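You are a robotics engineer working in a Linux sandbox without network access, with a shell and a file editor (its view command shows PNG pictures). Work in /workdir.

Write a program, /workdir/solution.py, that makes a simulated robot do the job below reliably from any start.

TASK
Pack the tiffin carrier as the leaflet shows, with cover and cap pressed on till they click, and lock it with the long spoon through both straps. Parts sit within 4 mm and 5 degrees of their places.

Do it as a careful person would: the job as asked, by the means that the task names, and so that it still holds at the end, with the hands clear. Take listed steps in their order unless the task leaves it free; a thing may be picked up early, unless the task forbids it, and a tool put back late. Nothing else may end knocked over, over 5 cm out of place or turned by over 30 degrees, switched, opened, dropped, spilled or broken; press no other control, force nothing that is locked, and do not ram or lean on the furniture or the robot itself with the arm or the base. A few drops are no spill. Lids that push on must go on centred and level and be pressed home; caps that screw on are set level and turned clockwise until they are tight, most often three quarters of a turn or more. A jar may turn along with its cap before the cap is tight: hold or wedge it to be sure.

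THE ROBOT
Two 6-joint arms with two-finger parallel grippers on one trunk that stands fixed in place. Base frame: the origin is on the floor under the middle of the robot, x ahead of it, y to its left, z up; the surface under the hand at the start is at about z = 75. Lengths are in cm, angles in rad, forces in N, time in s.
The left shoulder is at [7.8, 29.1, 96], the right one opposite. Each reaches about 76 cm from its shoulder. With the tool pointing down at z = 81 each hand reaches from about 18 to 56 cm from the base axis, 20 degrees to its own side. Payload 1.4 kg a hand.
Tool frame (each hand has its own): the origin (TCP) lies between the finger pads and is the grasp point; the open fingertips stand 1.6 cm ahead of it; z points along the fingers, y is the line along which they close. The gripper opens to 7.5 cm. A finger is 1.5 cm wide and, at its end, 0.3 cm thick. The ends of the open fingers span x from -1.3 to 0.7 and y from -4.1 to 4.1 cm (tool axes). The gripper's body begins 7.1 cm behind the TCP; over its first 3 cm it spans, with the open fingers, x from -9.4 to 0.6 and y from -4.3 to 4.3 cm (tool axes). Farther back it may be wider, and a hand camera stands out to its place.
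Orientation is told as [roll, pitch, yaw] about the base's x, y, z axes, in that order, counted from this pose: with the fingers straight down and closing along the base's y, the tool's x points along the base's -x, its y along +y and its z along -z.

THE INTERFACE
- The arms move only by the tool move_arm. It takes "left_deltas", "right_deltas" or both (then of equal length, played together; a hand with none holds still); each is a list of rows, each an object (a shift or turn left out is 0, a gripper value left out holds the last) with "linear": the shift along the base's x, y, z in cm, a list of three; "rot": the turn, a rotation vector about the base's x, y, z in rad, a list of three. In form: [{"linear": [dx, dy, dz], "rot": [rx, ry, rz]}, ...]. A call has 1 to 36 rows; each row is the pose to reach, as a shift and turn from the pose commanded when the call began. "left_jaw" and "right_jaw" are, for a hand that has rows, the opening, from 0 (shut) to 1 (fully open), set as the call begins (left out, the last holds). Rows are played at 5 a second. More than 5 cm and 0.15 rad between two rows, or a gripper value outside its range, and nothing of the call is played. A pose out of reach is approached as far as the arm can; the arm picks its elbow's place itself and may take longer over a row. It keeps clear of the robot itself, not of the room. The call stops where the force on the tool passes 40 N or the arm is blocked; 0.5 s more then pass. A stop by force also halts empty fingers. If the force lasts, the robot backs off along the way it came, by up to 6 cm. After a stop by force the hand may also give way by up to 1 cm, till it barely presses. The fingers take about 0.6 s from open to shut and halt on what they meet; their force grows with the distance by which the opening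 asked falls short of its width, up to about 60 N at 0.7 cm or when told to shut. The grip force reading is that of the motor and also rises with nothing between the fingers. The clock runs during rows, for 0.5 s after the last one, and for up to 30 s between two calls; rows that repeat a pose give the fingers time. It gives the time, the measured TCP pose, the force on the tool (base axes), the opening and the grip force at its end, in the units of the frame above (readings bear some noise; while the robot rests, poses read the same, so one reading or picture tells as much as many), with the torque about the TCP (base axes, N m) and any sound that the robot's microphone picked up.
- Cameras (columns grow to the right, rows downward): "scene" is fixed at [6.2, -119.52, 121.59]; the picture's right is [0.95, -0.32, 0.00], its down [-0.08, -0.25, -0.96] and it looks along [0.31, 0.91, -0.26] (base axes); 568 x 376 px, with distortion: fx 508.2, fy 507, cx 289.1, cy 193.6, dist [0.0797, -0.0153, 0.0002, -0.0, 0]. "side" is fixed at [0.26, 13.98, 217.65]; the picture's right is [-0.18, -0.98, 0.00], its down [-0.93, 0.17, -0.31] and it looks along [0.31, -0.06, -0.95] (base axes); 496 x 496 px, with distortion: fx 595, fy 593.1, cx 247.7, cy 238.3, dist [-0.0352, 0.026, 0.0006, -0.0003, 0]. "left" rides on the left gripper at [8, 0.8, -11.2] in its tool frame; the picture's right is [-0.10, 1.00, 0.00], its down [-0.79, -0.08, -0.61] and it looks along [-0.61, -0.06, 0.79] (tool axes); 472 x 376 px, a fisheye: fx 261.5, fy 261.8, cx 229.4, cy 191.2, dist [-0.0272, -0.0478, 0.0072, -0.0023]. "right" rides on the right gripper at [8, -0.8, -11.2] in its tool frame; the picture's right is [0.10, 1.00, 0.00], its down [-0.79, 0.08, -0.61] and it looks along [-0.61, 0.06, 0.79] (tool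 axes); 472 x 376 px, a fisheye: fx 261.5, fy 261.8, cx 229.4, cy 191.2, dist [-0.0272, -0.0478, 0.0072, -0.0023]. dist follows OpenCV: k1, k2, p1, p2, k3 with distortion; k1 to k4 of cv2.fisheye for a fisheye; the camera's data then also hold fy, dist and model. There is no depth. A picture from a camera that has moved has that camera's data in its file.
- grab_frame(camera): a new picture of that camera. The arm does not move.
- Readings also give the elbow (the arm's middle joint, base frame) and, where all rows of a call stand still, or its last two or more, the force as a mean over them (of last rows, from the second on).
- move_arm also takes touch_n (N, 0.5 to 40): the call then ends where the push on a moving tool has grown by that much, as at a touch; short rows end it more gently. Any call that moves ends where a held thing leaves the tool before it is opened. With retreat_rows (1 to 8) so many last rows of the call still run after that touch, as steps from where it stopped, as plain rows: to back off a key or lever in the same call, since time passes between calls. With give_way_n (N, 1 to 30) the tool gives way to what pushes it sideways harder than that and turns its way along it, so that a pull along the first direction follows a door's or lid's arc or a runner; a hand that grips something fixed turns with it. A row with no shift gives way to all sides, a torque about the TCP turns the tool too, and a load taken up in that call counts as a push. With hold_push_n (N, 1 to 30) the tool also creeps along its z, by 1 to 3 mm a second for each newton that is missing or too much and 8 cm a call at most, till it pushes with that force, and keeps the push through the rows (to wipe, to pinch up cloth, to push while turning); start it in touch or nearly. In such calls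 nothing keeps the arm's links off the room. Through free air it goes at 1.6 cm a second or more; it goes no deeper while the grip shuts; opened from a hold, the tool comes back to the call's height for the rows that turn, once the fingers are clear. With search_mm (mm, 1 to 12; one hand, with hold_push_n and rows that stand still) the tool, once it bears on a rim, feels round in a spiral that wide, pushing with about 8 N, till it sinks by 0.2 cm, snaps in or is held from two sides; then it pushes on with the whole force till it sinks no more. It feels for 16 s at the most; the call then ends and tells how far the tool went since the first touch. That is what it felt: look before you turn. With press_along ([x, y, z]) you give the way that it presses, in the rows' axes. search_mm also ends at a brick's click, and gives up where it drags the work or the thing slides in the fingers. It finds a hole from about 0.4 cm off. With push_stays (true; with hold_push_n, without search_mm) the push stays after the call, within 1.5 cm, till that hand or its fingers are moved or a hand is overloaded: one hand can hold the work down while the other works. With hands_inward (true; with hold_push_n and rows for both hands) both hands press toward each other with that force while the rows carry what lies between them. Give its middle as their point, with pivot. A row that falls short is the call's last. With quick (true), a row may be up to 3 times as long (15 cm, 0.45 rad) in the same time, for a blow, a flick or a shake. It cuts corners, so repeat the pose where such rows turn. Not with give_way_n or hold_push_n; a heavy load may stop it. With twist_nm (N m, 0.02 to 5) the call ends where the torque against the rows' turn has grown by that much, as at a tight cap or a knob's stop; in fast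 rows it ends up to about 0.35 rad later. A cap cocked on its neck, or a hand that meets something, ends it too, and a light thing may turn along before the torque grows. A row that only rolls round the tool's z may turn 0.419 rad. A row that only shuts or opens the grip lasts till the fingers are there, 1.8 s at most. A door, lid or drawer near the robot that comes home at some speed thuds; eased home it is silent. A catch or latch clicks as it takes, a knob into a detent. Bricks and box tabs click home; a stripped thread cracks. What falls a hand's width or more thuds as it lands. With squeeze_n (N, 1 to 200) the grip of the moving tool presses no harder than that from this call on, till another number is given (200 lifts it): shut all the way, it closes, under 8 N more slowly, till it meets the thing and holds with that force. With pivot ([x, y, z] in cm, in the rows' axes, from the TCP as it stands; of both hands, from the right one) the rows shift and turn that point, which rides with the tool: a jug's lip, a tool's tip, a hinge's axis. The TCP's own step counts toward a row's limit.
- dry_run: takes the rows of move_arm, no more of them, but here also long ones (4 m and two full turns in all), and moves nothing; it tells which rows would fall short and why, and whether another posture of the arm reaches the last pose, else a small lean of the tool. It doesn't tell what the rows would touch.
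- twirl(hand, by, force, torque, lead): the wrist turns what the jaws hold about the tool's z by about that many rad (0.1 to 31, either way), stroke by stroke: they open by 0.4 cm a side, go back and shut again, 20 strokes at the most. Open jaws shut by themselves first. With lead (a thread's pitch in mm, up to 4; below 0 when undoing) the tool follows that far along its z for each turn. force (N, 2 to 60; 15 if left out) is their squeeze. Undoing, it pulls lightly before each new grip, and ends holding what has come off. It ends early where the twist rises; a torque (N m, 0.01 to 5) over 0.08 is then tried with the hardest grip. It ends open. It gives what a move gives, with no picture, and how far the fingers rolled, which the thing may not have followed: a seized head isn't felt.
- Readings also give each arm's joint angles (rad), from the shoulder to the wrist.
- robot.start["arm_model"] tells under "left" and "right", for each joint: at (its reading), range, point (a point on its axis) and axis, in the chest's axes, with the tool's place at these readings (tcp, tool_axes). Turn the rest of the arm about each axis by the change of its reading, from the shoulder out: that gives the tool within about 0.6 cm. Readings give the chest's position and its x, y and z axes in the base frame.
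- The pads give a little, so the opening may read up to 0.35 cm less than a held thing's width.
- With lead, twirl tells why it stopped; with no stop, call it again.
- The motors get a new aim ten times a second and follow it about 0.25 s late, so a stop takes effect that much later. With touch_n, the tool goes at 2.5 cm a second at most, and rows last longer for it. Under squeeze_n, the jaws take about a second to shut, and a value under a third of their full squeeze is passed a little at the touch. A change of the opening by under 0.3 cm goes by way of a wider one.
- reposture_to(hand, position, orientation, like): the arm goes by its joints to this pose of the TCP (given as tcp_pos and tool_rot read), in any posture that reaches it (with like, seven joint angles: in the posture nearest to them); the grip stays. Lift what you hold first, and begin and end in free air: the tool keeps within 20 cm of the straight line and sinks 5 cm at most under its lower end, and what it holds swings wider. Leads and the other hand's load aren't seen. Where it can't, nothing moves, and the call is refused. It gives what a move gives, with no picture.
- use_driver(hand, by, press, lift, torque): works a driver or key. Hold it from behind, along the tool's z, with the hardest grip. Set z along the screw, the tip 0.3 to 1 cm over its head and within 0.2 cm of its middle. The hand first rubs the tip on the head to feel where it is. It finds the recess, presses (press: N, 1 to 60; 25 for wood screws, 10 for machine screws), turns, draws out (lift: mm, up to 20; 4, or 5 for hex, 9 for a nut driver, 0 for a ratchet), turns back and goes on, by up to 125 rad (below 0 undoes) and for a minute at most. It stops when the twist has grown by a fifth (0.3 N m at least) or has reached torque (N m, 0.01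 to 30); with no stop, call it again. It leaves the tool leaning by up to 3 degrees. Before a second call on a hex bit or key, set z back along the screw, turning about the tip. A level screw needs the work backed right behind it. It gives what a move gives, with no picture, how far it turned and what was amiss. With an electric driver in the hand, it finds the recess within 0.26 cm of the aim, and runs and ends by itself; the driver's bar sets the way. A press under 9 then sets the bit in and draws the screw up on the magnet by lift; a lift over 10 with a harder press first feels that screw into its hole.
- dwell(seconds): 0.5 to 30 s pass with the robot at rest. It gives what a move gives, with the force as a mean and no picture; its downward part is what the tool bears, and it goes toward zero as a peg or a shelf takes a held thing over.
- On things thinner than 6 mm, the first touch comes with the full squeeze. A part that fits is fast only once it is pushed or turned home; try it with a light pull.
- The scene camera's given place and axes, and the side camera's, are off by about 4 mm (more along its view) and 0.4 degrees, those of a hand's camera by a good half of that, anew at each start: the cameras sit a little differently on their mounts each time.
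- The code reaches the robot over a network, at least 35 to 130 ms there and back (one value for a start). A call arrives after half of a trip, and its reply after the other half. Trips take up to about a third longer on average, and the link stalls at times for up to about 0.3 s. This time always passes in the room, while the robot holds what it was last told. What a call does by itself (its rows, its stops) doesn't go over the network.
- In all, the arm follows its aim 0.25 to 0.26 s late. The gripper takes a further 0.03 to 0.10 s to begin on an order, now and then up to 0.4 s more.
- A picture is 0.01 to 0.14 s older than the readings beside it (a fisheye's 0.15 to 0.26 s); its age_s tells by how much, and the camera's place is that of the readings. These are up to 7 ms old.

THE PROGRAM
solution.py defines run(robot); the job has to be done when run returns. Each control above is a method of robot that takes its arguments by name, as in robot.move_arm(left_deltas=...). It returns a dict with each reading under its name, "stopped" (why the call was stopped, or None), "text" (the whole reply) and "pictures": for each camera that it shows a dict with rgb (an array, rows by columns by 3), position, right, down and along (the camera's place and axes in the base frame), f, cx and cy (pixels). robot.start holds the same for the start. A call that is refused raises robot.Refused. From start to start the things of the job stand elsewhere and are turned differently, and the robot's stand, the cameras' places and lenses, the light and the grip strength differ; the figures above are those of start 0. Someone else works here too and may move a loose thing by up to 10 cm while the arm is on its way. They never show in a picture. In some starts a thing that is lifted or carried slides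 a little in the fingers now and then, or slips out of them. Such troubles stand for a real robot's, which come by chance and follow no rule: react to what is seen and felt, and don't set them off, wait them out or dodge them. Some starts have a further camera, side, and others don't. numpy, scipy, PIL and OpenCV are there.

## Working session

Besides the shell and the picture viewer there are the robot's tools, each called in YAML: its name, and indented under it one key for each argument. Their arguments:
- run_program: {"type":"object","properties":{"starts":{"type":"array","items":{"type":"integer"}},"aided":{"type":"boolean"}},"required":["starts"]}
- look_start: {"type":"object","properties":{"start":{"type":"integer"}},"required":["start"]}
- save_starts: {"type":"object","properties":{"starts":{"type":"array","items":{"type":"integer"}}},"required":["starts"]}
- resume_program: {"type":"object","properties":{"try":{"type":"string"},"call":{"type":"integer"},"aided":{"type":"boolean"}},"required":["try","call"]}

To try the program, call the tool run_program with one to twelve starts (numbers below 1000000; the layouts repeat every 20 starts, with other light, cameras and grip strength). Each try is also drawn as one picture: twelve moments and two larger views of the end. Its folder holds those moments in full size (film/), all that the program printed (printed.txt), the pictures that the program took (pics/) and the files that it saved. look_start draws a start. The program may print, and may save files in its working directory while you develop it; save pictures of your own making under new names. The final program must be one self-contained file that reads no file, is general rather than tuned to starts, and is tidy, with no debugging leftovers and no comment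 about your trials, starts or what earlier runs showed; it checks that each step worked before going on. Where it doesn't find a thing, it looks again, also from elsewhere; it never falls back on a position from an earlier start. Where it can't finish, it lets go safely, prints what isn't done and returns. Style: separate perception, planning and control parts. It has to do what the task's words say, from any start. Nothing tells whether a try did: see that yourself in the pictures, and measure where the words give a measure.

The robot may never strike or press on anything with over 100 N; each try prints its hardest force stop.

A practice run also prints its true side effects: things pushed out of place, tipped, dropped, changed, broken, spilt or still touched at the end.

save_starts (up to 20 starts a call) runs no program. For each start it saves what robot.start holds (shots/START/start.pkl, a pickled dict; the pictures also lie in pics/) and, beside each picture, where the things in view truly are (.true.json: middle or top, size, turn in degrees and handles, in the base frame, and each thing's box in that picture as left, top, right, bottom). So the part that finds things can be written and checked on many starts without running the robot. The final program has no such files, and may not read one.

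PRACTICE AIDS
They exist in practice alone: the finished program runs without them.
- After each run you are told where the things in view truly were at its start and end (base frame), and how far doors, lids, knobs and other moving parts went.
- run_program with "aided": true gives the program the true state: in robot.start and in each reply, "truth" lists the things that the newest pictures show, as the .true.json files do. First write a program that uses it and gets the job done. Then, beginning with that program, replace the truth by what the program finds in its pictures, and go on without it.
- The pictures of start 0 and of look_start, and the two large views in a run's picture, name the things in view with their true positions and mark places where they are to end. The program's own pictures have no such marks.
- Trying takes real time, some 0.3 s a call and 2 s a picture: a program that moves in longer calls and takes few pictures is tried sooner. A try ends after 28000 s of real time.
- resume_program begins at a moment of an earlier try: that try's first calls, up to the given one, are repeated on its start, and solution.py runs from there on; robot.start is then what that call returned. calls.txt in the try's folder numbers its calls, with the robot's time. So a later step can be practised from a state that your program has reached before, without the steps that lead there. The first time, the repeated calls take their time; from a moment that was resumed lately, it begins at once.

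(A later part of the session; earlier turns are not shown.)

```bash
cd /workdir && wc -l src/*.py tmp/*.py tmp/*.sh && cat src/a_geometry.py src/b_shapes.py
```

```text
   112 src/a_geometry.py
   168 src/b_shapes.py
   199 src/c_models.py
   204 src/d_fit.py
    96 src/e_kinematics.py
   261 src/f_world.py
   198 src/g_find.py
   104 src/h_grips.py
   333 src/i_plan.py
   127 src/k_arm.py
   132 src/l_rig.py
   119 src/m_watch.py
   129 src/n_fitting.py
   125 src/o_handling.py
   104 src/p_job.py
  2411 tmp/_all.py
    28 tmp/base.py
    34 tmp/c1.py
    15 tmp/c2.py
    19 tmp/c3.py
    22 tmp/cam.py
    11 tmp/d1.py
    17 tmp/d2.py
     3 tmp/d3.py
    65 tmp/dev.py
     3 tmp/ed.py
    22 tmp/f1.py
    24 tmp/fr.py
    12 tmp/g1.py
    11 tmp/gates.py
    87 tmp/harness.py
    10 tmp/k1.py
    36 tmp/kin.py
     3 tmp/l1.py
    12 tmp/l2.py
     7 tmp/lay.py
    24 tmp/p1.py
    10 tmp/p2.py
    28 tmp/p3.py
     7 tmp/p4.py
     8 tmp/p5.py
     7 tmp/p6.py
    79 tmp/pfit.py
    12 tmp/q1.py
    26 tmp/q2.py
    14 tmp/q3.py
    24 tmp/r1.py
    20 tmp/r2.py
    20 tmp/r3.py
    13 tmp/r4.py
    22 tmp/r5.py
     5 tmp/s1.py
     8 tmp/s2.py
    23 tmp/s3.py
    13 tmp/s4.py
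    12 tmp/show.py
    13 tmp/t1.py
    40 tmp/t2.py
    44 tmp/t3.py
    45 tmp/t4.py
    22 tmp/t5.py
    24 tmp/t6.py
    28 tmp/tab.py
     6 tmp/v1.py
     7 tmp/v2.py
    10 tmp/v3.py
     3 tmp/v4.py
    14 tmp/zoom.py
     2 tmp/build.sh
    17 tmp/devsol.sh
  5913 total
import copy
import functools
import itertools
import re

import numpy as np
import cv2
from scipy.spatial import ConvexHull, KDTree
from scipy.spatial.transform import Rotation

# ======================================================================================
# Geometry: poses are 4x4 matrices, twists are (shift, turn) in the pose's own axes.
# ======================================================================================

X, Y, Z = np.eye(3)
TOOL_DOWN = np.diag([-1.0, 1.0, -1.0])


def unit(v):
    return v / (np.linalg.norm(v, axis=-1, keepdims=True) + 1e-12)


def skew(v):
    return np.array([[0, -v[2], v[1]], [v[2], 0, -v[0]], [-v[1], v[0], 0]])


def turn(w):
    angle = float(np.sqrt(np.dot(w, w)))
    if angle < 1e-12:
        return np.eye(3)
    k = skew(np.asarray(w) / angle)
    return np.eye(3) + np.sin(angle) * k + (1 - np.cos(angle)) * k @ k


def turn_of(R):
    v = 0.5 * np.array([R[2, 1] - R[1, 2], R[0, 2] - R[2, 0], R[1, 0] - R[0, 1]])
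    sin, cos = float(np.sqrt(v @ v)), 0.5 * (np.trace(R) - 1)
    if cos < -0.9:
        return Rotation.from_matrix(R).as_rotvec()
    return v if sin < 1e-9 else v * (np.arctan2(sin, cos) / sin)


def pose(position=(0, 0, 0), R=None):
    T = np.eye(4)
    T[:3, 3] = position
    if R is not None:
        T[:3, :3] = R
    return T


def upright(position, yaw):
    return pose(position, turn(Z * yaw))


def inverse(T):
    return pose(-T[:3, :3].T @ T[:3, 3], T[:3, :3].T)


def apply(T, points):
    return np.asarray(points, float) @ T[:3, :3].T + T[:3, 3]


def twisted(T, twist):
    return T @ pose(twist[:3], turn(twist[3:]))


def twist_between(A, B):
    D = inverse(A) @ B
    return np.concatenate([D[:3, 3], turn_of(D[:3, :3])])


def adjoint(T):
    R = T[:3, :3]
    A = np.zeros((6, 6))
    A[:3, :3] = A[3:, 3:] = R
    A[:3, 3:] = skew(T[:3, 3]) @ R
    return A


def shifted(T, shift):
    return pose(T[:3, 3] + shift, T[:3, :3])


def blend(A, B, s):
    w = turn_of(B[:3, :3] @ A[:3, :3].T)
    return pose(A[:3, 3] + s * (B[:3, 3] - A[:3, 3]), turn(s * w) @ A[:3, :3])


def yaw_of(T):
    return float(np.arctan2(T[1, 0], T[0, 0]))


def tilt_of(T):
    return float(np.arccos(np.clip(T[2, 2], -1, 1)))


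def wrap(angle, period=2 * np.pi):
    return (angle + period / 2) % period - period / 2


def tool_axes(yaw, lean=0.0, roll=0.0):
    """Fingers down, then leaning toward the heading 'yaw' about the closing line."""
    return turn(Z * yaw) @ turn(-Y * lean) @ turn(X * roll) @ TOOL_DOWN


def ring(radius, z, count):
    a = (np.arange(count) + 0.5) * (2 * np.pi / count)
    return np.stack([radius * np.cos(a), radius * np.sin(a), np.full(count, float(z))], -1)


def corners(xs, ys, zs):
    return np.array([[x, y, z] for x in xs for y in ys for z in zs], float)


# ======================================================================================
# Perception 1: the shapes of the parts, as solids that hide and as edges that show.
# ======================================================================================

ANY, DARK, ORANGE, GREEN, BLUE, RED, YELLOW, WOOD = range(8)


class Wall:
    """Thin upright tube."""

    def __init__(self, radius, low, high):
        self.radius, self.low, self.high = radius, low, high

    def hides(self, points, eye, margin):
        d = eye - points
        a = (d[:, :2] ** 2).sum(1) + 1e-12
        b = (points[:, :2] * d[:, :2]).sum(1)
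        square = b * b - a * ((points[:, :2] ** 2).sum(1) - self.radius ** 2)
        root = np.sqrt(np.maximum(square, 0))
        hit = np.zeros(len(points), bool)
        for t in ((-b - root) / a, (-b + root) / a):
            z = points[:, 2] + t * d[:, 2]
            hit |= (square > 0) & (t > 0.004) & (t < 1) & (z > self.low) & (z < self.high + 2 * margin)
        return hit


class Disc:
    def __init__(self, radius, z):
        self.radius, self.z = radius, z

    def hides(self, points, eye, margin):
        d = eye - points
        t = (self.z - points[:, 2]) / (d[:, 2] + 1e-12)
        at = points[:, :2] + t[:, None] * d[:, :2]
        return (t > 0.004) & (t < 1) & ((at ** 2).sum(1) < self.radius ** 2)


class Block:
    """Convex solid."""

    def __init__(self, points):
        self.points = np.asarray(points, float)
        self.hull = ConvexHull(self.points)
        self.planes = np.unique(np.round(self.hull.equations, 6), axis=0)

    def hides(self, points, eye, margin):
        start = points @ self.planes[:, :3].T + self.planes[:, 3] - margin
        slope = (eye - points) @ self.planes[:, :3].T + 1e-12
        t = -start / slope
        enter = np.maximum(np.where(slope < 0, t, 0).max(1), 0)
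        leave = np.minimum(np.where(slope > 0, t, 1).min(1), 1)
        return enter < leave

    def edges(self):
        """Each sharp edge with the outward normals of its two faces."""
        hull = self.hull
        for i, simplex in enumerate(hull.simplices):
            for k, j in enumerate(hull.neighbors[i]):
                if j > i and hull.equations[i, :3] @ hull.equations[j, :3] < 0.995:
                    a, b = self.points[np.delete(simplex, k)]
                    yield a, b, hull.equations[i, :3], hull.equations[j, :3]


class Edges:
    """Points on edges, each with its direction, its outward side, colour, weight and group."""

    def __init__(self, points, along, outward, colour=ANY, weight=1.0, group=0):
        n = len(points)
        self.points = points
        self.along = np.broadcast_to(along, (n, 3))
        self.outward = np.broadcast_to(outward, (n, 3))
        self.colour, self.weight, self.group = (np.broadcast_to(v, n) for v in (colour, weight, group))

    def fields(self):
        return self.points, self.along, self.outward, self.colour, self.weight, self.group

    def __getitem__(self, keep):
        return Edges(*(f[keep] for f in self.fields()))

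    def __len__(self):
        return len(self.points)

    @staticmethod
    def join(parts):
        return Edges(*(np.concatenate(f) for f in zip(*(p.fields() for p in parts))))


def spaced(a, b, step, margin=0.12):
    a, b = np.asarray(a, float), np.asarray(b, float)
    length = np.linalg.norm(b - a)
    count = max(1, int(round(length / step)))
    inner = max(length - 2 * margin, 0.2 * length) / length
    s = 0.5 + ((np.arange(count) + 0.5) / count - 0.5) * inner
    return a + s[:, None] * (b - a)


def circle(radius, z, count, side=None, **style):
    """A round edge; with side 'near' or 'far', only the half that faces the eye or not."""
    out = ring(1, 0, count)
    edges = Edges(ring(radius, z, count), np.cross(Z, out), out, **style)
    if side is None:
        return lambda eye: edges
    sign = 1 if side == 'near' else -1
    return lambda eye: edges[sign * (out @ eye - radius) > 0.03 * np.linalg.norm(eye)]


def wire(points, along, radius, **style):
    """Both outlines of a round wire."""
    def seen(eye):
        out = unit(np.cross(along, eye - points))
        return Edges.join([Edges(points + s * radius * out, along, s * out, **style) for s in (1, -1)])
    return seen


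def hoop(radius, z, thickness, count, **style):
    return wire(ring(radius, z, count), np.cross(Z, ring(1, 0, count)), thickness, **style)


def flanks(radius, low, high, count, **style):
    """The two upright outlines of a cylinder."""
    def seen(eye):
        spread = np.arccos(min(1.0, radius / (np.hypot(eye[0], eye[1]) + 1e-9)))
        parts = []
        for a in np.arctan2(eye[1], eye[0]) + np.array([spread, -spread]):
            out = np.array([np.cos(a), np.sin(a), 0])
            points = radius * out + np.linspace(low, high, count)[:, None] * Z
            parts.append(Edges(points, Z, out, **style))
        return Edges.join(parts)[np.full(2 * count, spread > 0.6)]
    return seen


def ellipsoid(centre, radii, count, **style):
    centre, radii = np.asarray(centre, float), np.asarray(radii, float)

    def seen(eye):
        e = (eye - centre) / radii
        u = unit(np.cross(e, X + 0.3 * Y))
        v = unit(np.cross(e, u))
        c = ring(1, 0, count)
        on = e / (e @ e) + np.sqrt(1 - 1 / (e @ e)) * (c[:, :1] * u + c[:, 1:2] * v)
        return Edges(centre + on * radii, unit((c[:, :1] * v - c[:, 1:2] * u) * radii), unit(on / radii), **style)
    return seen


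def facets(edges, step, crease=0.4, keep=None, hole=False, weight=1.0, **style):
    """Edges between flat faces: outlines count fully, creases between two lit faces less."""
    rows = [(p, unit(b - a), n, m) for a, b, n, m in edges for p in spaced(a, b, step)]
    points, along, first, second = (np.array(c) for c in zip(*rows))
    if keep is not None:
        chosen = keep(points)
        points, along, first, second = points[chosen], along[chosen], first[chosen], second[chosen]

    def seen(eye):
        ray = unit(eye - points)
        f, g = (ray * first).sum(1), (ray * second).sum(1)
        outline, fold = f * g < 0, np.minimum(f, g) > (0.3 if hole else 0.35)
        weights = weight * np.where(outline, 1.0, crease)
        return Edges(points, along, first + second, weight=weights, **style)[outline | (fold & (crease > 0))]
    return seen


def hole_edges(points, axis):
    """The two mouths of a square hole that runs along an axis."""
    for a, b, n, m in Block(points).edges():
        if abs(unit(b - a) @ axis) < 0.5:
            yield (a, b, n, -m) if abs(n @ axis) > 0.5 else (a, b, -n, m)
```

```bash
cd /workdir && cat src/c_models.py src/d_fit.py
```

```text
class Patch:
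    """Points of one colour: log red/green, log green/blue and log light against white, each with its spread."""

    def __init__(self, points, shade, normals=Z):
        self.points, self.normals = points, np.broadcast_to(normals, points.shape)
        self.mean, self.spread = np.array(shade, np.float32)

    def likeness(self, tones):
        return 1 / (1 + np.square((tones - self.mean) / self.spread).sum(-1) ** 2)


class Shape:
    """Outlines to fit, solids that hide, patches to recognise it by, and a flat sketch to search with."""

    def __init__(self, outlines, solids, patches=(), sketch=()):
        self.outlines, self.solids, self.patches, self.sketch = outlines, solids, patches, sketch

    def hides(self, points, eye, margin=-0.02):
        hidden = np.zeros(len(points), bool)
        for solid in self.solids:
            hidden |= solid.hides(points, eye, margin)
        return hidden

    def edges(self, eye):
        edges = Edges.join([outline(eye) for outline in self.outlines])
        return edges[~self.hides(edges.points, eye)]


# Each part's origin is the middle of its underside, with x through its ears or straps.
TINS, BOARDS = ('dal', 'rice', 'bread'), ('board1', 'board2')
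BODY, EARS, REST = range(3)
TABLE, BOARD, BOARD_HALF = 75.0, 0.8, np.array([16, 11.5])
TIN_RADIUS, TIN_HEIGHT, TIN_EARS = 4.77, 4.0, (2.83, 3.41)
LID_RADIUS, LID_EARS, LID_BAR = 4.8, (0.15, 0.7), 3.5
PLATE_RADIUS, PLATE, STRAP_FACES, STRAP_HALF, STRAP_TOP, SLOT = 5.0, 0.3, (5.49, 5.76), 0.86, 15.22, (13.42, 14.04)
COVER_RADIUS, COVER_HEIGHT, KNOB_RADIUS, KNOB_TOP = 4.45, 0.41, 0.87, 1.39
CAP_RADIUS, CAP_HEIGHT, POT_RADIUS, POT_HEIGHT, RING_TOP = 2.1, 0.95, 1.8, 2.55, 0.95
SPOON_REST, SPOON_TIP, BOWL, BOWL_RADII = 2.18, -8.95, np.array([6.8, 0, -0.2]), np.array([2.19, 1.51, 0.35])
SPOON_LYING = pose(Z * 0.37, turn(Y * -0.028))

SHADES = {'dal': [(0.22, 0.85, -0.15), (0.14, 0.45, 0.6)], 'cream': [(0.01, 0.05, 0.03), (0.1, 0.11, 0.5)],
          'orange': [(0.52, 0.6, 0.05), (0.18, 0.32, 0.6)], 'knob': [(-0.38, 0.25, -0.45), (0.28, 0.22, 0.6)],
          'pickle': [(0.52, 0.22, -0.5), (0.36, 0.28, 0.7)], 'steel': [(0.01, 0.02, -0.15), (0.14, 0.16, 0.9)],
          'blue': [(-0.26, -0.36, -0.2), (0.18, 0.18, 0.7)], 'wood': [(0.17, 0.28, -0.1), (0.1, 0.12, 0.6)],
          'green': [(-0.17, 0.3, -0.85), (0.2, 0.28, 0.65)], 'yellow': [(0.12, 0.52, -0.33), (0.16, 0.36, 0.6)],
          'red': [(0.5, 0.22, -0.62), (0.33, 0.3, 0.65)]}


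def dots(inner, outer, z):
    return np.vstack([ring(radius, z, 7 + 2 * i) for i, radius in enumerate(np.linspace(inner, outer, 3))])


def round_sketch(radius, z, count=24):
    return ring(radius, z, count), ring(1, 0, count)


def ears(low, high):
    outlines, solids = [], []
    for s in (1, -1):
        def box(x0, x1, y0, y1):
            return corners((s * x0, s * x1), (y0, y1), (low, high))
        style = dict(weight=0.7, group=EARS)
        outlines += [facets(Block(box(4.5, 6.17, -1.3, 1.3)).edges(), 0.22, keep=lambda p: np.abs(p[:, 0]) > 4.9, **style),
                     facets(hole_edges(box(5.35, 5.89, -1, 1), Z), 0.22, crease=1.0, hole=True, **style)]
        solids += [Block(box(*span)) for span in ((4.6, 5.35, -1.3, 1.3), (5.88, 6.17, -1.3, 1.3),
                                                  (4.7, 6.17, 1, 1.3), (4.7, 6.17, -1.3, -1))]
    return outlines, solids


def tin_shape(colour, shade, filling):
    outlines, solids = ears(*TIN_EARS)
    outlines += [hoop(4.66, TIN_HEIGHT - 0.13, 0.14, 64, colour=DARK),
                 circle(TIN_RADIUS, 0.22, 56, 'near', colour=colour, weight=0.6, group=REST),
                 flanks(TIN_RADIUS, 0.5, 2.6, 5, colour=colour, weight=0.6, group=REST)]
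    solids += [Wall(TIN_RADIUS - 0.12, 0.2, TIN_HEIGHT - 0.28), Disc(TIN_RADIUS - 0.15, 0.2)]
    wall = Patch(np.vstack([ring(TIN_RADIUS, z, 28) for z in (0.9, 1.9)]), SHADES[shade], np.tile(ring(1, 0, 28), (2, 1)))
    return Shape(outlines, solids, filling + [wall], round_sketch(4.66, TIN_HEIGHT - 0.13))


def lid_shape():
    outlines, solids = ears(*LID_EARS)
    rim = circle(LID_RADIUS, 0.45, 80, colour=BLUE)(Z)
    rim = rim[np.abs(rim.points[:, 1]) > 1.5]
    outlines += [lambda eye: rim, wire(spaced((0, -1.3, LID_BAR), (0, 1.3, LID_BAR), 0.3), Y, 0.39, group=EARS)]
    outlines += [wire(spaced((0, y, 1.5), (0, y, 2.4), 0.3), Z, 0.39, weight=0.4, group=REST) for y in (2.0, -2.0)]
    solids += [Disc(LID_RADIUS - 0.05, 0.45), Disc(3.2, 0.85),
               Block(corners((-0.27, 0.27), (-2.2, 2.2), (LID_BAR - 0.27, LID_BAR + 0.27)))]
    return Shape(outlines, solids, [Patch(dots(2.6, 4.1, 0.9), SHADES['blue'])], round_sketch(LID_RADIUS, 0.45))


def frame_shape():
    top = circle(PLATE_RADIUS, PLATE, 72)(Z)
    top = top[np.abs(top.points[:, 1]) > 1.0]
    outlines = [lambda eye: top, circle(PLATE_RADIUS, 0, 72, 'near', weight=0.5)]
    solids = [Disc(PLATE_RADIUS - 0.05, PLATE)]
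    for s in (1, -1):
        xs, ys = s * np.array(STRAP_FACES), (-STRAP_HALF, STRAP_HALF)
        tip = corners(xs, (-0.39, 0.39), (STRAP_TOP,))
        whole = Block(np.vstack([corners(xs, ys, (0, 14.45)), tip]))
        outlines += [facets(whole.edges(), 0.55, keep=lambda p: (p[:, 2] > 0.4) & (p[:, 2] < 13), group=REST),
                     facets(whole.edges(), 0.22, keep=lambda p: p[:, 2] >= 13, group=EARS),
                     facets(hole_edges(corners(xs, (-0.52, 0.52), SLOT), X), 0.22, crease=0.7, hole=True, group=EARS)]
        solids += [Block(corners(xs, ys, (0, SLOT[0]))), Block(np.vstack([corners(xs, ys, (SLOT[1], 14.45)), tip]))]
        solids += [Block(corners(xs, (t * 0.52, t * STRAP_HALF), (13, 14.3))) for t in (1, -1)]
    return Shape(outlines, solids, [Patch(dots(1, 4, PLATE), SHADES['steel'])], round_sketch(PLATE_RADIUS, PLATE))


def can(radius, low, high, count, **style):
    return [circle(radius, high, count, 'far', **style), circle(radius, low, count, 'near', **style),
            flanks(radius, low + 0.25, high - 0.25, 3, **style)]


def cover_shape():
    outlines = can(KNOB_RADIUS, COVER_HEIGHT, KNOB_TOP, 24, colour=GREEN) + [circle(COVER_RADIUS, COVER_HEIGHT, 64, group=REST)]
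    solids = [Disc(COVER_RADIUS - 0.05, COVER_HEIGHT - 0.02), Wall(KNOB_RADIUS - 0.05, 0, KNOB_TOP), Disc(KNOB_RADIUS - 0.05, KNOB_TOP - 0.02)]
    patches = [Patch(dots(0.1, 0.5, KNOB_TOP), SHADES['knob']), Patch(dots(2.2, 3.7, COVER_HEIGHT), SHADES['cream'])]
    return Shape(outlines, solids, patches, round_sketch(COVER_RADIUS, COVER_HEIGHT))


def cap_shape():
    outlines = [circle(2.05, CAP_HEIGHT, 48, 'far', colour=ORANGE), circle(2.05, CAP_HEIGHT, 48, 'near', weight=0.4, group=REST),
                circle(2.09, 0, 48, 'near', colour=ORANGE), flanks(2.09, 0.25, 0.75, 3, colour=ORANGE)]
    solids = [Wall(2.0, 0, CAP_HEIGHT), Disc(2.0, CAP_HEIGHT - 0.02)]
    return Shape(outlines, solids, [Patch(dots(0.4, 1.6, CAP_HEIGHT), SHADES['orange'])], round_sketch(CAP_RADIUS, 0.6))


def pot_shape():
    outlines = can(POT_RADIUS, 0, POT_HEIGHT - 0.07, 36, weight=0.5, group=REST) + [circle(1.65, POT_HEIGHT, 44, colour=RED)]
    solids = [Wall(POT_RADIUS - 0.05, 0, POT_HEIGHT - 0.1), Disc(1.6, 2.0)]
    return Shape(outlines, solids, [Patch(dots(0.3, 1.1, POT_HEIGHT), SHADES['pickle'])], round_sketch(1.65, POT_HEIGHT))


def spoon_shape():
    def border(z, weight):
        parts = []
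        for s in (1, -1):
            tip, shoulder, neck = np.array([(SPOON_TIP, s * 0.16, z), (-8.1, s * 0.375, z), (4.4, s * 0.375, z)])
            parts += [Edges(spaced(shoulder, neck, 0.45), X, s * Y, weight=weight),
                      Edges(spaced(tip, shoulder, 0.2), unit(shoulder - tip), s * Y, weight=weight, group=EARS),
                      Edges(tip[None] * (1, 0.3, 1), Y, -X, weight=weight, group=EARS)]
        return Edges.join(parts)
    upper, lower = border(0.125, 1.0), border(-0.125, 0.3)
    outlines = [lambda eye: upper, lambda eye: lower[(unit(eye - lower.points) * lower.outward).sum(1) > 0.55],
                ellipsoid(BOWL + Z * 0.2, BOWL_RADII, 36, group=REST)]
    stem = Block(corners((-8.6, 4.8), (-0.3, 0.3), (-0.1, 0.1)))
    bowl = Block(np.vstack([ring(0.93, 0.57, 12), Z * 1.4, -Z * 0.9]) * BOWL_RADII + BOWL)
    patch = Patch(np.vstack([spaced((-8, 0, 0.15), (4, 0, 0.15), 1.0), ring(0.7, 0.35, 10) + BOWL]), SHADES['steel'])
    sides = np.vstack([spaced((-8.4, y, 0), (4.4, y, 0), 1.4) for y in (0.4, -0.4)])
    sketch = (np.vstack([sides, ring(1, 0, 14) * BOWL_RADII + BOWL]),
              np.vstack([np.tile(Y, (len(sides), 1)), unit(ring(1, 0, 14) / BOWL_RADII)]))
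    return Shape(outlines, [stem, bowl], [patch], sketch)


def board_shape():
    (a, b), top = BOARD_HALF, BOARD
    slab = Block(corners((-a, a), (-b, b), (0, top)))
    patch = Patch(corners(np.linspace(1 - a, a - 1, 6), np.linspace(1 - b, b - 1, 5), (top,)), SHADES['wood'])
    long = np.vstack([spaced((-a, y, top), (a, y, top), 3.5) for y in (b, -b)])
    short = np.vstack([spaced((x, -b, top), (x, b, top), 3.5) for x in (a, -a)])
    sketch = np.vstack([long, short]), np.vstack([np.tile(Y, (len(long), 1)), np.tile(X, (len(short), 1))])
    return Shape([facets(slab.edges(), 1.0, crease=0, colour=WOOD)], [slab], [patch], sketch)


SHAPES = {'frame': frame_shape(), 'lid': lid_shape(), 'cover': cover_shape(), 'cap': cap_shape(), 'pot': pot_shape(),
          'dal': tin_shape(GREEN, 'green', [Patch(dots(1, 3, 2.1), SHADES['dal'])]),
          'rice': tin_shape(YELLOW, 'yellow', [Patch(dots(1, 3.3, 2.1), SHADES['cream'])]),
          'bread': tin_shape(RED, 'red', [Patch(dots(0.4, 1.4, 0.4), SHADES['steel'])]),
          'spoon': spoon_shape(), 'board1': board_shape(), 'board2': board_shape()}
RADII = {'frame': PLATE_RADIUS, 'lid': LID_RADIUS, 'cover': COVER_RADIUS, 'cap': CAP_RADIUS, 'pot': POT_RADIUS,
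         'spoon': BOWL_RADII[1], **{tin: TIN_RADIUS for tin in TINS}}
ROUND, EARED, PRESSED = ('cover', 'cap', 'pot'), TINS + ('lid',), ('cover', 'cap')
ORDER = ('dal', 'cover', 'rice', 'bread', 'pot', 'cap', 'lid', 'spoon')
SEATS = {'cover': ('dal', (0, 0, 2.3)), 'pot': ('bread', (0, 0, 0.4)), 'cap': ('pot', (0, 0, 1.9)), 'spoon': ('frame', (1.47, 0, sum(SLOT) / 2)),
         **{name: ('frame', (0, 0, 0.4 + level * TIN_HEIGHT)) for level, name in enumerate(EARED)}}


def seat_height(name):
    """How high over the frame's underside a part belongs."""
    return 0.0 if name == 'frame' else seat_height(SEATS[name][0]) + SEATS[name][1][2]


def hand_solids(opening):
    """The gripper in its own axes: both fingers first, then the rail, the motor, the camera's rod and the camera."""
    return gripper_at(round(opening * 10) / 10)


@functools.lru_cache(None)
def gripper_at(opening):
    solids = []
    for s in (1, -1):
        def level(x, thickness, z):
            return corners((x, 0.7), (s * opening / 2, s * (opening / 2 + thickness)), (z,))
        solids += [Block(np.vstack([level(-0.5, 0.3, 1.6), level(-2.9, 0.9, -1.0)])),
                   Block(np.vstack([level(-2.9, 0.9, -1.0), level(-5.2, 1.8, -3.3), level(-9.4, 2.7, -5.4), level(-9.4, 2.7, -6.4)]))]
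    return solids + [Block(corners((-9.5, 0.7), (-4.3, 4.3), (-8.9, -5.6))), Block(corners((-9, -1.6), (-2.9, 2.9), (-11, -8.9))),
                     Block(corners((-7.3, -1.5), (-2.9, 2.9), (-26, -11))), Block(corners((-1.6, 6.5), (-1.2, 1.2), (-12.2, -10.8))),
                     Block(corners((6.2, 9.8), (-2.2, 2.2), (-12.9, -9.5)))]


# ======================================================================================
# Perception 2: pictures, and fitting a shape's edges to a picture.
# ======================================================================================

def colour_levels(rgb):
    """How much each pixel is of each named colour; axis -1 follows ANY, DARK, ORANGE and so on."""
    log = np.log(np.maximum(rgb, 0) + 12.0)
    r, g, b = log[..., 0], log[..., 1], log[..., 2]
    return np.stack([0 * r, -(r + g) / 2, r - 0.6 * g - 0.4 * b, g - r, b - r, r - g, 1.6 * g - 0.6 * r - b, r - b], -1)


class Picture:
    def __init__(self, camera, data):
        self.camera = camera
        self.raw = np.asarray(data['rgb'], np.float32)
        self.rgb = cv2.GaussianBlur(self.raw, (0, 0), 0.55)
        self.smooth = cv2.GaussianBlur(self.raw, (0, 0), 1.0)
        self.focal = np.array([data['f'], data.get('fy', data['f'])], float)
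        self.centre = np.array([data['cx'], data['cy']], float)
        self.dist = np.concatenate([np.asarray(data.get('dist', []), float), np.zeros(5)])
        self.fisheye = data.get('model') == 'fisheye'
        u, _, v = np.linalg.svd(np.array([data['right'], data['down'], data['along']], float).T)
        self.given = pose(data['position'], u @ v)
        grain = np.linalg.norm(self.rgb[:, 2:] - self.rgb[:, :-2], axis=-1)[self.rgb[:, 1:-1].min(-1) > 40]
        self.noise = max(0.4, 0.3 * float(np.percentile(grain, 35))) if grain.size else 1.0
        logs = np.log(self.rgb[:230:3, ::3].reshape(-1, 3) + 12)
        pale = (np.ptp(logs, axis=1) < 0.3) & (logs.mean(1) > np.log(102)) & (logs.max(1) < np.log(262))
        self.white = np.median(logs[pale], 0) if pale.sum() > 200 else np.full(3, np.log(165), np.float32)

    def project(self, points):
        x, y, z = points[..., 0], points[..., 1], points[..., 2]
        k = self.dist
        if self.fisheye:
            r = np.hypot(x, y) + 1e-9
            angle = np.minimum(np.arctan2(r, z), 1.25)
            t = angle * angle
            scale = angle * (1 + t * (k[0] + t * (k[1] + t * (k[2] + t * k[3])))) / r
            a, b = x * scale, y * scale
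        else:
            z = np.maximum(z, 1e-3)
            a, b = np.clip(x / z, -1.2, 1.2), np.clip(y / z, -1.2, 1.2)
            t = a * a + b * b
            scale = 1 + t * (k[0] + t * (k[1] + t * k[4]))
            a, b = (a * scale + 2 * k[2] * a * b + k[3] * (t + 2 * a * a),
                    b * scale + k[2] * (t + 2 * b * b) + 2 * k[3] * a * b)
        return np.stack([a, b], -1) * self.focal + self.centre

    def holds(self, pixels, margin=4):
        height, width = self.rgb.shape[:2]
        inside = (pixels > margin).all(-1) & (pixels[..., 0] < width - 1 - margin) & (pixels[..., 1] < height - 1 - margin)
        if self.fisheye:
            inside &= np.linalg.norm((pixels - self.centre) / self.focal, axis=-1) < 0.915 - margin / self.focal[0]
        return inside

    def sample(self, pixels, image=None):
        image = self.rgb if image is None else image
        flat = np.ascontiguousarray(pixels.reshape(pixels.shape[0], -1, 2), np.float32)
        values = cv2.remap(image, flat, None, cv2.INTER_CUBIC, borderMode=cv2.BORDER_REPLICATE)
        return values.reshape(pixels.shape[:-1] + image.shape[2:])

    def tones(self, rgb):
        log = np.log(np.maximum(rgb, 0) + 12) - self.white
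        return np.stack([log[..., 0] - log[..., 1], log[..., 1] - log[..., 2], log.max(-1)], -1)

    def likeness(self, shape, relative, hidden):
        """How well the colours agree with the shape's, in its least agreeing patch that is in sight."""
        eye, likeness = inverse(relative)[:3, 3], 1.0
        for patch in shape.patches:
            at = apply(relative, patch.points)
            pixels = self.project(at)
            seen = (unit(eye - patch.points) * patch.normals).sum(1) > 0.45
            seen &= self.holds(pixels) & ~shape.hides(patch.points, eye) & ~hidden(at)
            if seen.sum() >= 6:
                likeness = min(likeness, float(patch.likeness(self.tones(self.sample(pixels[seen][None]))).mean()))
        return likeness


class Scan:
    """The edges that a picture shows across each edge point of a shape, within some pixels (coarser ones close by)."""
    STEP, KEPT, CLUTTER, FINEST = 0.5, 5, 0.12, 17.0

    def __init__(self, picture, edges, relative, reach):
        at = apply(relative, edges.points)
        pixels = picture.project(at)
        slope = np.stack([(picture.project(at + 0.01 * axis) - pixels) / 0.01 for axis in relative[:3, :3].T], -1)
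        tangent = np.einsum('nij,nj->ni', slope, edges.along)
        scale = np.linalg.norm(slope, axis=(1, 2)) / np.sqrt(2)
        usable = picture.holds(pixels) & (np.linalg.norm(tangent, axis=1) > 0.22 * scale)
        self.edges, self.pixels, slope = edges[usable], pixels[usable], slope[usable]
        self.count = len(self.edges)
        if self.count < 6:
            self.count = 0
            return
        tangent = unit(tangent[usable])
        normal = tangent[:, ::-1] * (1, -1)
        pull = np.einsum('nij,ni->nj', slope, normal)
        side = np.where((pull * self.edges.outward).sum(1) < 0, -1.0, 1.0)[:, None]
        coarse = np.maximum(scale[usable] / self.FINEST, 1)[:, None]
        self.normal, pull = normal * side * coarse, pull * side / coarse
        self.jacobian = np.hstack([pull, np.cross(self.edges.points, pull)])
        self.weight = self.edges.weight * min(1.0, float(np.median(scale[usable])) / 9.0)
        self._find(picture, tangent, reach)

    def _find(self, picture, tangent, reach):
        offsets = np.arange(-reach - 2.5, reach + 2.6, self.STEP)
        lines = self.pixels[:, None] + offsets[None, :, None] * self.normal[:, None]
        profile = sum(picture.sample(lines + t * tangent[:, None]) for t in (-1.3, 0, 1.3)) / 3
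        size = np.linalg.norm(profile[:, 5:-3] - profile[:, 3:-5], axis=-1)
        levels = np.take_along_axis(colour_levels(profile), self.edges.colour[:, None, None], -1)[..., 0]
        drop = levels[:, 1:-7] - levels[:, 7:-1]
        fitting = np.where(self.edges.colour[:, None] == ANY, 1.0, np.clip(drop / 0.12, 0, 1))
        left, middle, right = size[:, :-2], size[:, 1:-1], size[:, 2:]
        ratio = (middle / (2.2 * picture.noise)) ** 3
        contrast = middle / (profile[:, 5:-5].mean(-1) + 25)
        strength = ratio / (1 + ratio) * contrast / (contrast + 0.05) * fitting[:, 1:-1]
        strength = np.where((middle >= left) & (middle > right), strength, 0)
        place = offsets[5:-5] + self.STEP * 0.5 * (left - right) / np.minimum(left - 2 * middle + right, -1e-6)
        best = np.argsort(-strength, axis=1)[:, :max(self.KEPT, int(reach * 0.6))]
        self.strength = np.take_along_axis(strength, best, 1)
        self.place = np.where(self.strength > 0, np.take_along_axis(place, best, 1), 99.0)

    def match(self, shifts, width):
        """For shifts (..., points): the support that each found edge gives each point."""
        return self.strength * np.exp(-0.5 * ((shifts[..., None] - self.place) / width) ** 2)

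    def score(self, support):
        return (np.log1p(support.sum(-1) / self.CLUTTER) * self.weight).sum(-1)

    def climb(self, twists, mean, stiffness, widths):
        """Moves each trial twist uphill; returns the twists, their scores and their information."""
        for width in widths:
            support = self.match(twists @ self.jacobian.T, width)
            total = support.sum(-1)
            target = (support * self.place).sum(-1) / (total + 1e-12)
            trust = TRUST * self.weight * total / (total + self.CLUTTER) / width ** 2
            information = (self.jacobian.T * trust[:, None]) @ self.jacobian
            force = (trust * target) @ self.jacobian + stiffness @ mean
            twists = np.linalg.solve(information + stiffness, force[..., None])[..., 0]
        off = twists - mean
        scores = TRUST * self.score(self.match(twists @ self.jacobian.T, widths[-1])) - 0.5 * ((off @ stiffness) * off).sum(1)
        return twists, scores, information

    def promising(self, mean, spread, reach, rng, count):
        """The best of many twists drawn from the prior."""
        draws = rng.standard_normal((2500, 6)) * rng.uniform(0.4, 1.3, (2500, 1))
        twists = mean + draws @ np.linalg.cholesky(spread + 1e-12 * np.eye(6)).T
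        grid = np.arange(-reach - 4, reach + 4.1, self.STEP)
        table = np.log1p(self.match(grid[:, None] + np.zeros(self.count), 1.0 + reach / 16).sum(-1) / self.CLUTTER) * self.weight
        index = np.clip(np.rint((twists @ self.jacobian.T - grid[0]) / self.STEP), 0, len(grid) - 1).astype(int)
        scores = TRUST * table[index, np.arange(self.count)].sum(1) - 0.25 * (draws ** 2).sum(1)
        return np.vstack([mean, twists[np.argsort(-scores)[:count]]])


TRUST = 0.5


class Fit:
    """A shape's pose in a camera's axes, what the picture tells of it, and how well its edges agree."""

    def __init__(self, relative, information, scan, twist, score):
        self.relative, self.information, self.scan, self.score = relative, information, scan, score
        self.hits = np.minimum(scan.match(scan.jacobian @ twist, 0.75).max(-1) / 0.55, 1)
        self.count = scan.count

    def share(self, group=None):
        chosen = np.ones(self.count, bool) if group is None else self.scan.edges.group == group
        weight = self.scan.edges.weight[chosen]
        return float((self.hits[chosen] * weight).sum() / (weight.sum() + 2.0))


def fit_shape(picture, shape, expected, spread, hidden=None):
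    """Finds the shape near its expected pose; spread is the covariance of a twist of that pose."""
    def scan_at(relative, reach):
        edges = shape.edges(inverse(relative)[:3, 3])
        if hidden is not None:
            edges = edges[~hidden(apply(relative, edges.points))]
        return Scan(picture, edges, relative, reach)

    stiffness = np.linalg.inv(spread + 1e-10 * np.eye(6))
    scan = scan_at(expected, 3)
    if not scan.count:
        return None
    sway = np.sqrt(((scan.jacobian @ spread) * scan.jacobian).sum(1))
    reach = int(np.clip(2.8 * np.percentile(sway, 85) + 2, 3, 26))
    rng = np.random.default_rng(0)
    relative = expected
    for reach, count in ([(reach, 24), (6, 8)] if reach > 8 else [(reach, 12)]) + [(3, 0)]:
        scan = scan_at(relative, reach)
        if not scan.count:
            return None
        mean = twist_between(relative, expected)
        if count == 0:
            trials, widths = np.zeros((1, 6)), (0.8, 0.6, 0.5, 0.5, 0.5)
        elif relative is expected:
            trials, widths = scan.promising(mean, spread, reach, rng, count), (2.2, 1.8, 1.4, 1.1, 0.9, 0.7, 0.7)[reach < 6:]
        else:
            near = np.linalg.inv(stiffness + scan.jacobian.T @ scan.jacobian / (scan.count * 1.5))
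            trials, widths = scan.promising(np.zeros(6), near, reach, rng, count), (1.4, 1.1, 0.9, 0.7, 0.7)
        twists, scores, information = scan.climb(trials, mean, stiffness, widths)
        best = int(np.argmax(scores))
        relative = twisted(relative, twists[best])
    return Fit(relative, information[best], scan, twists[best], float(scores[best]))
```

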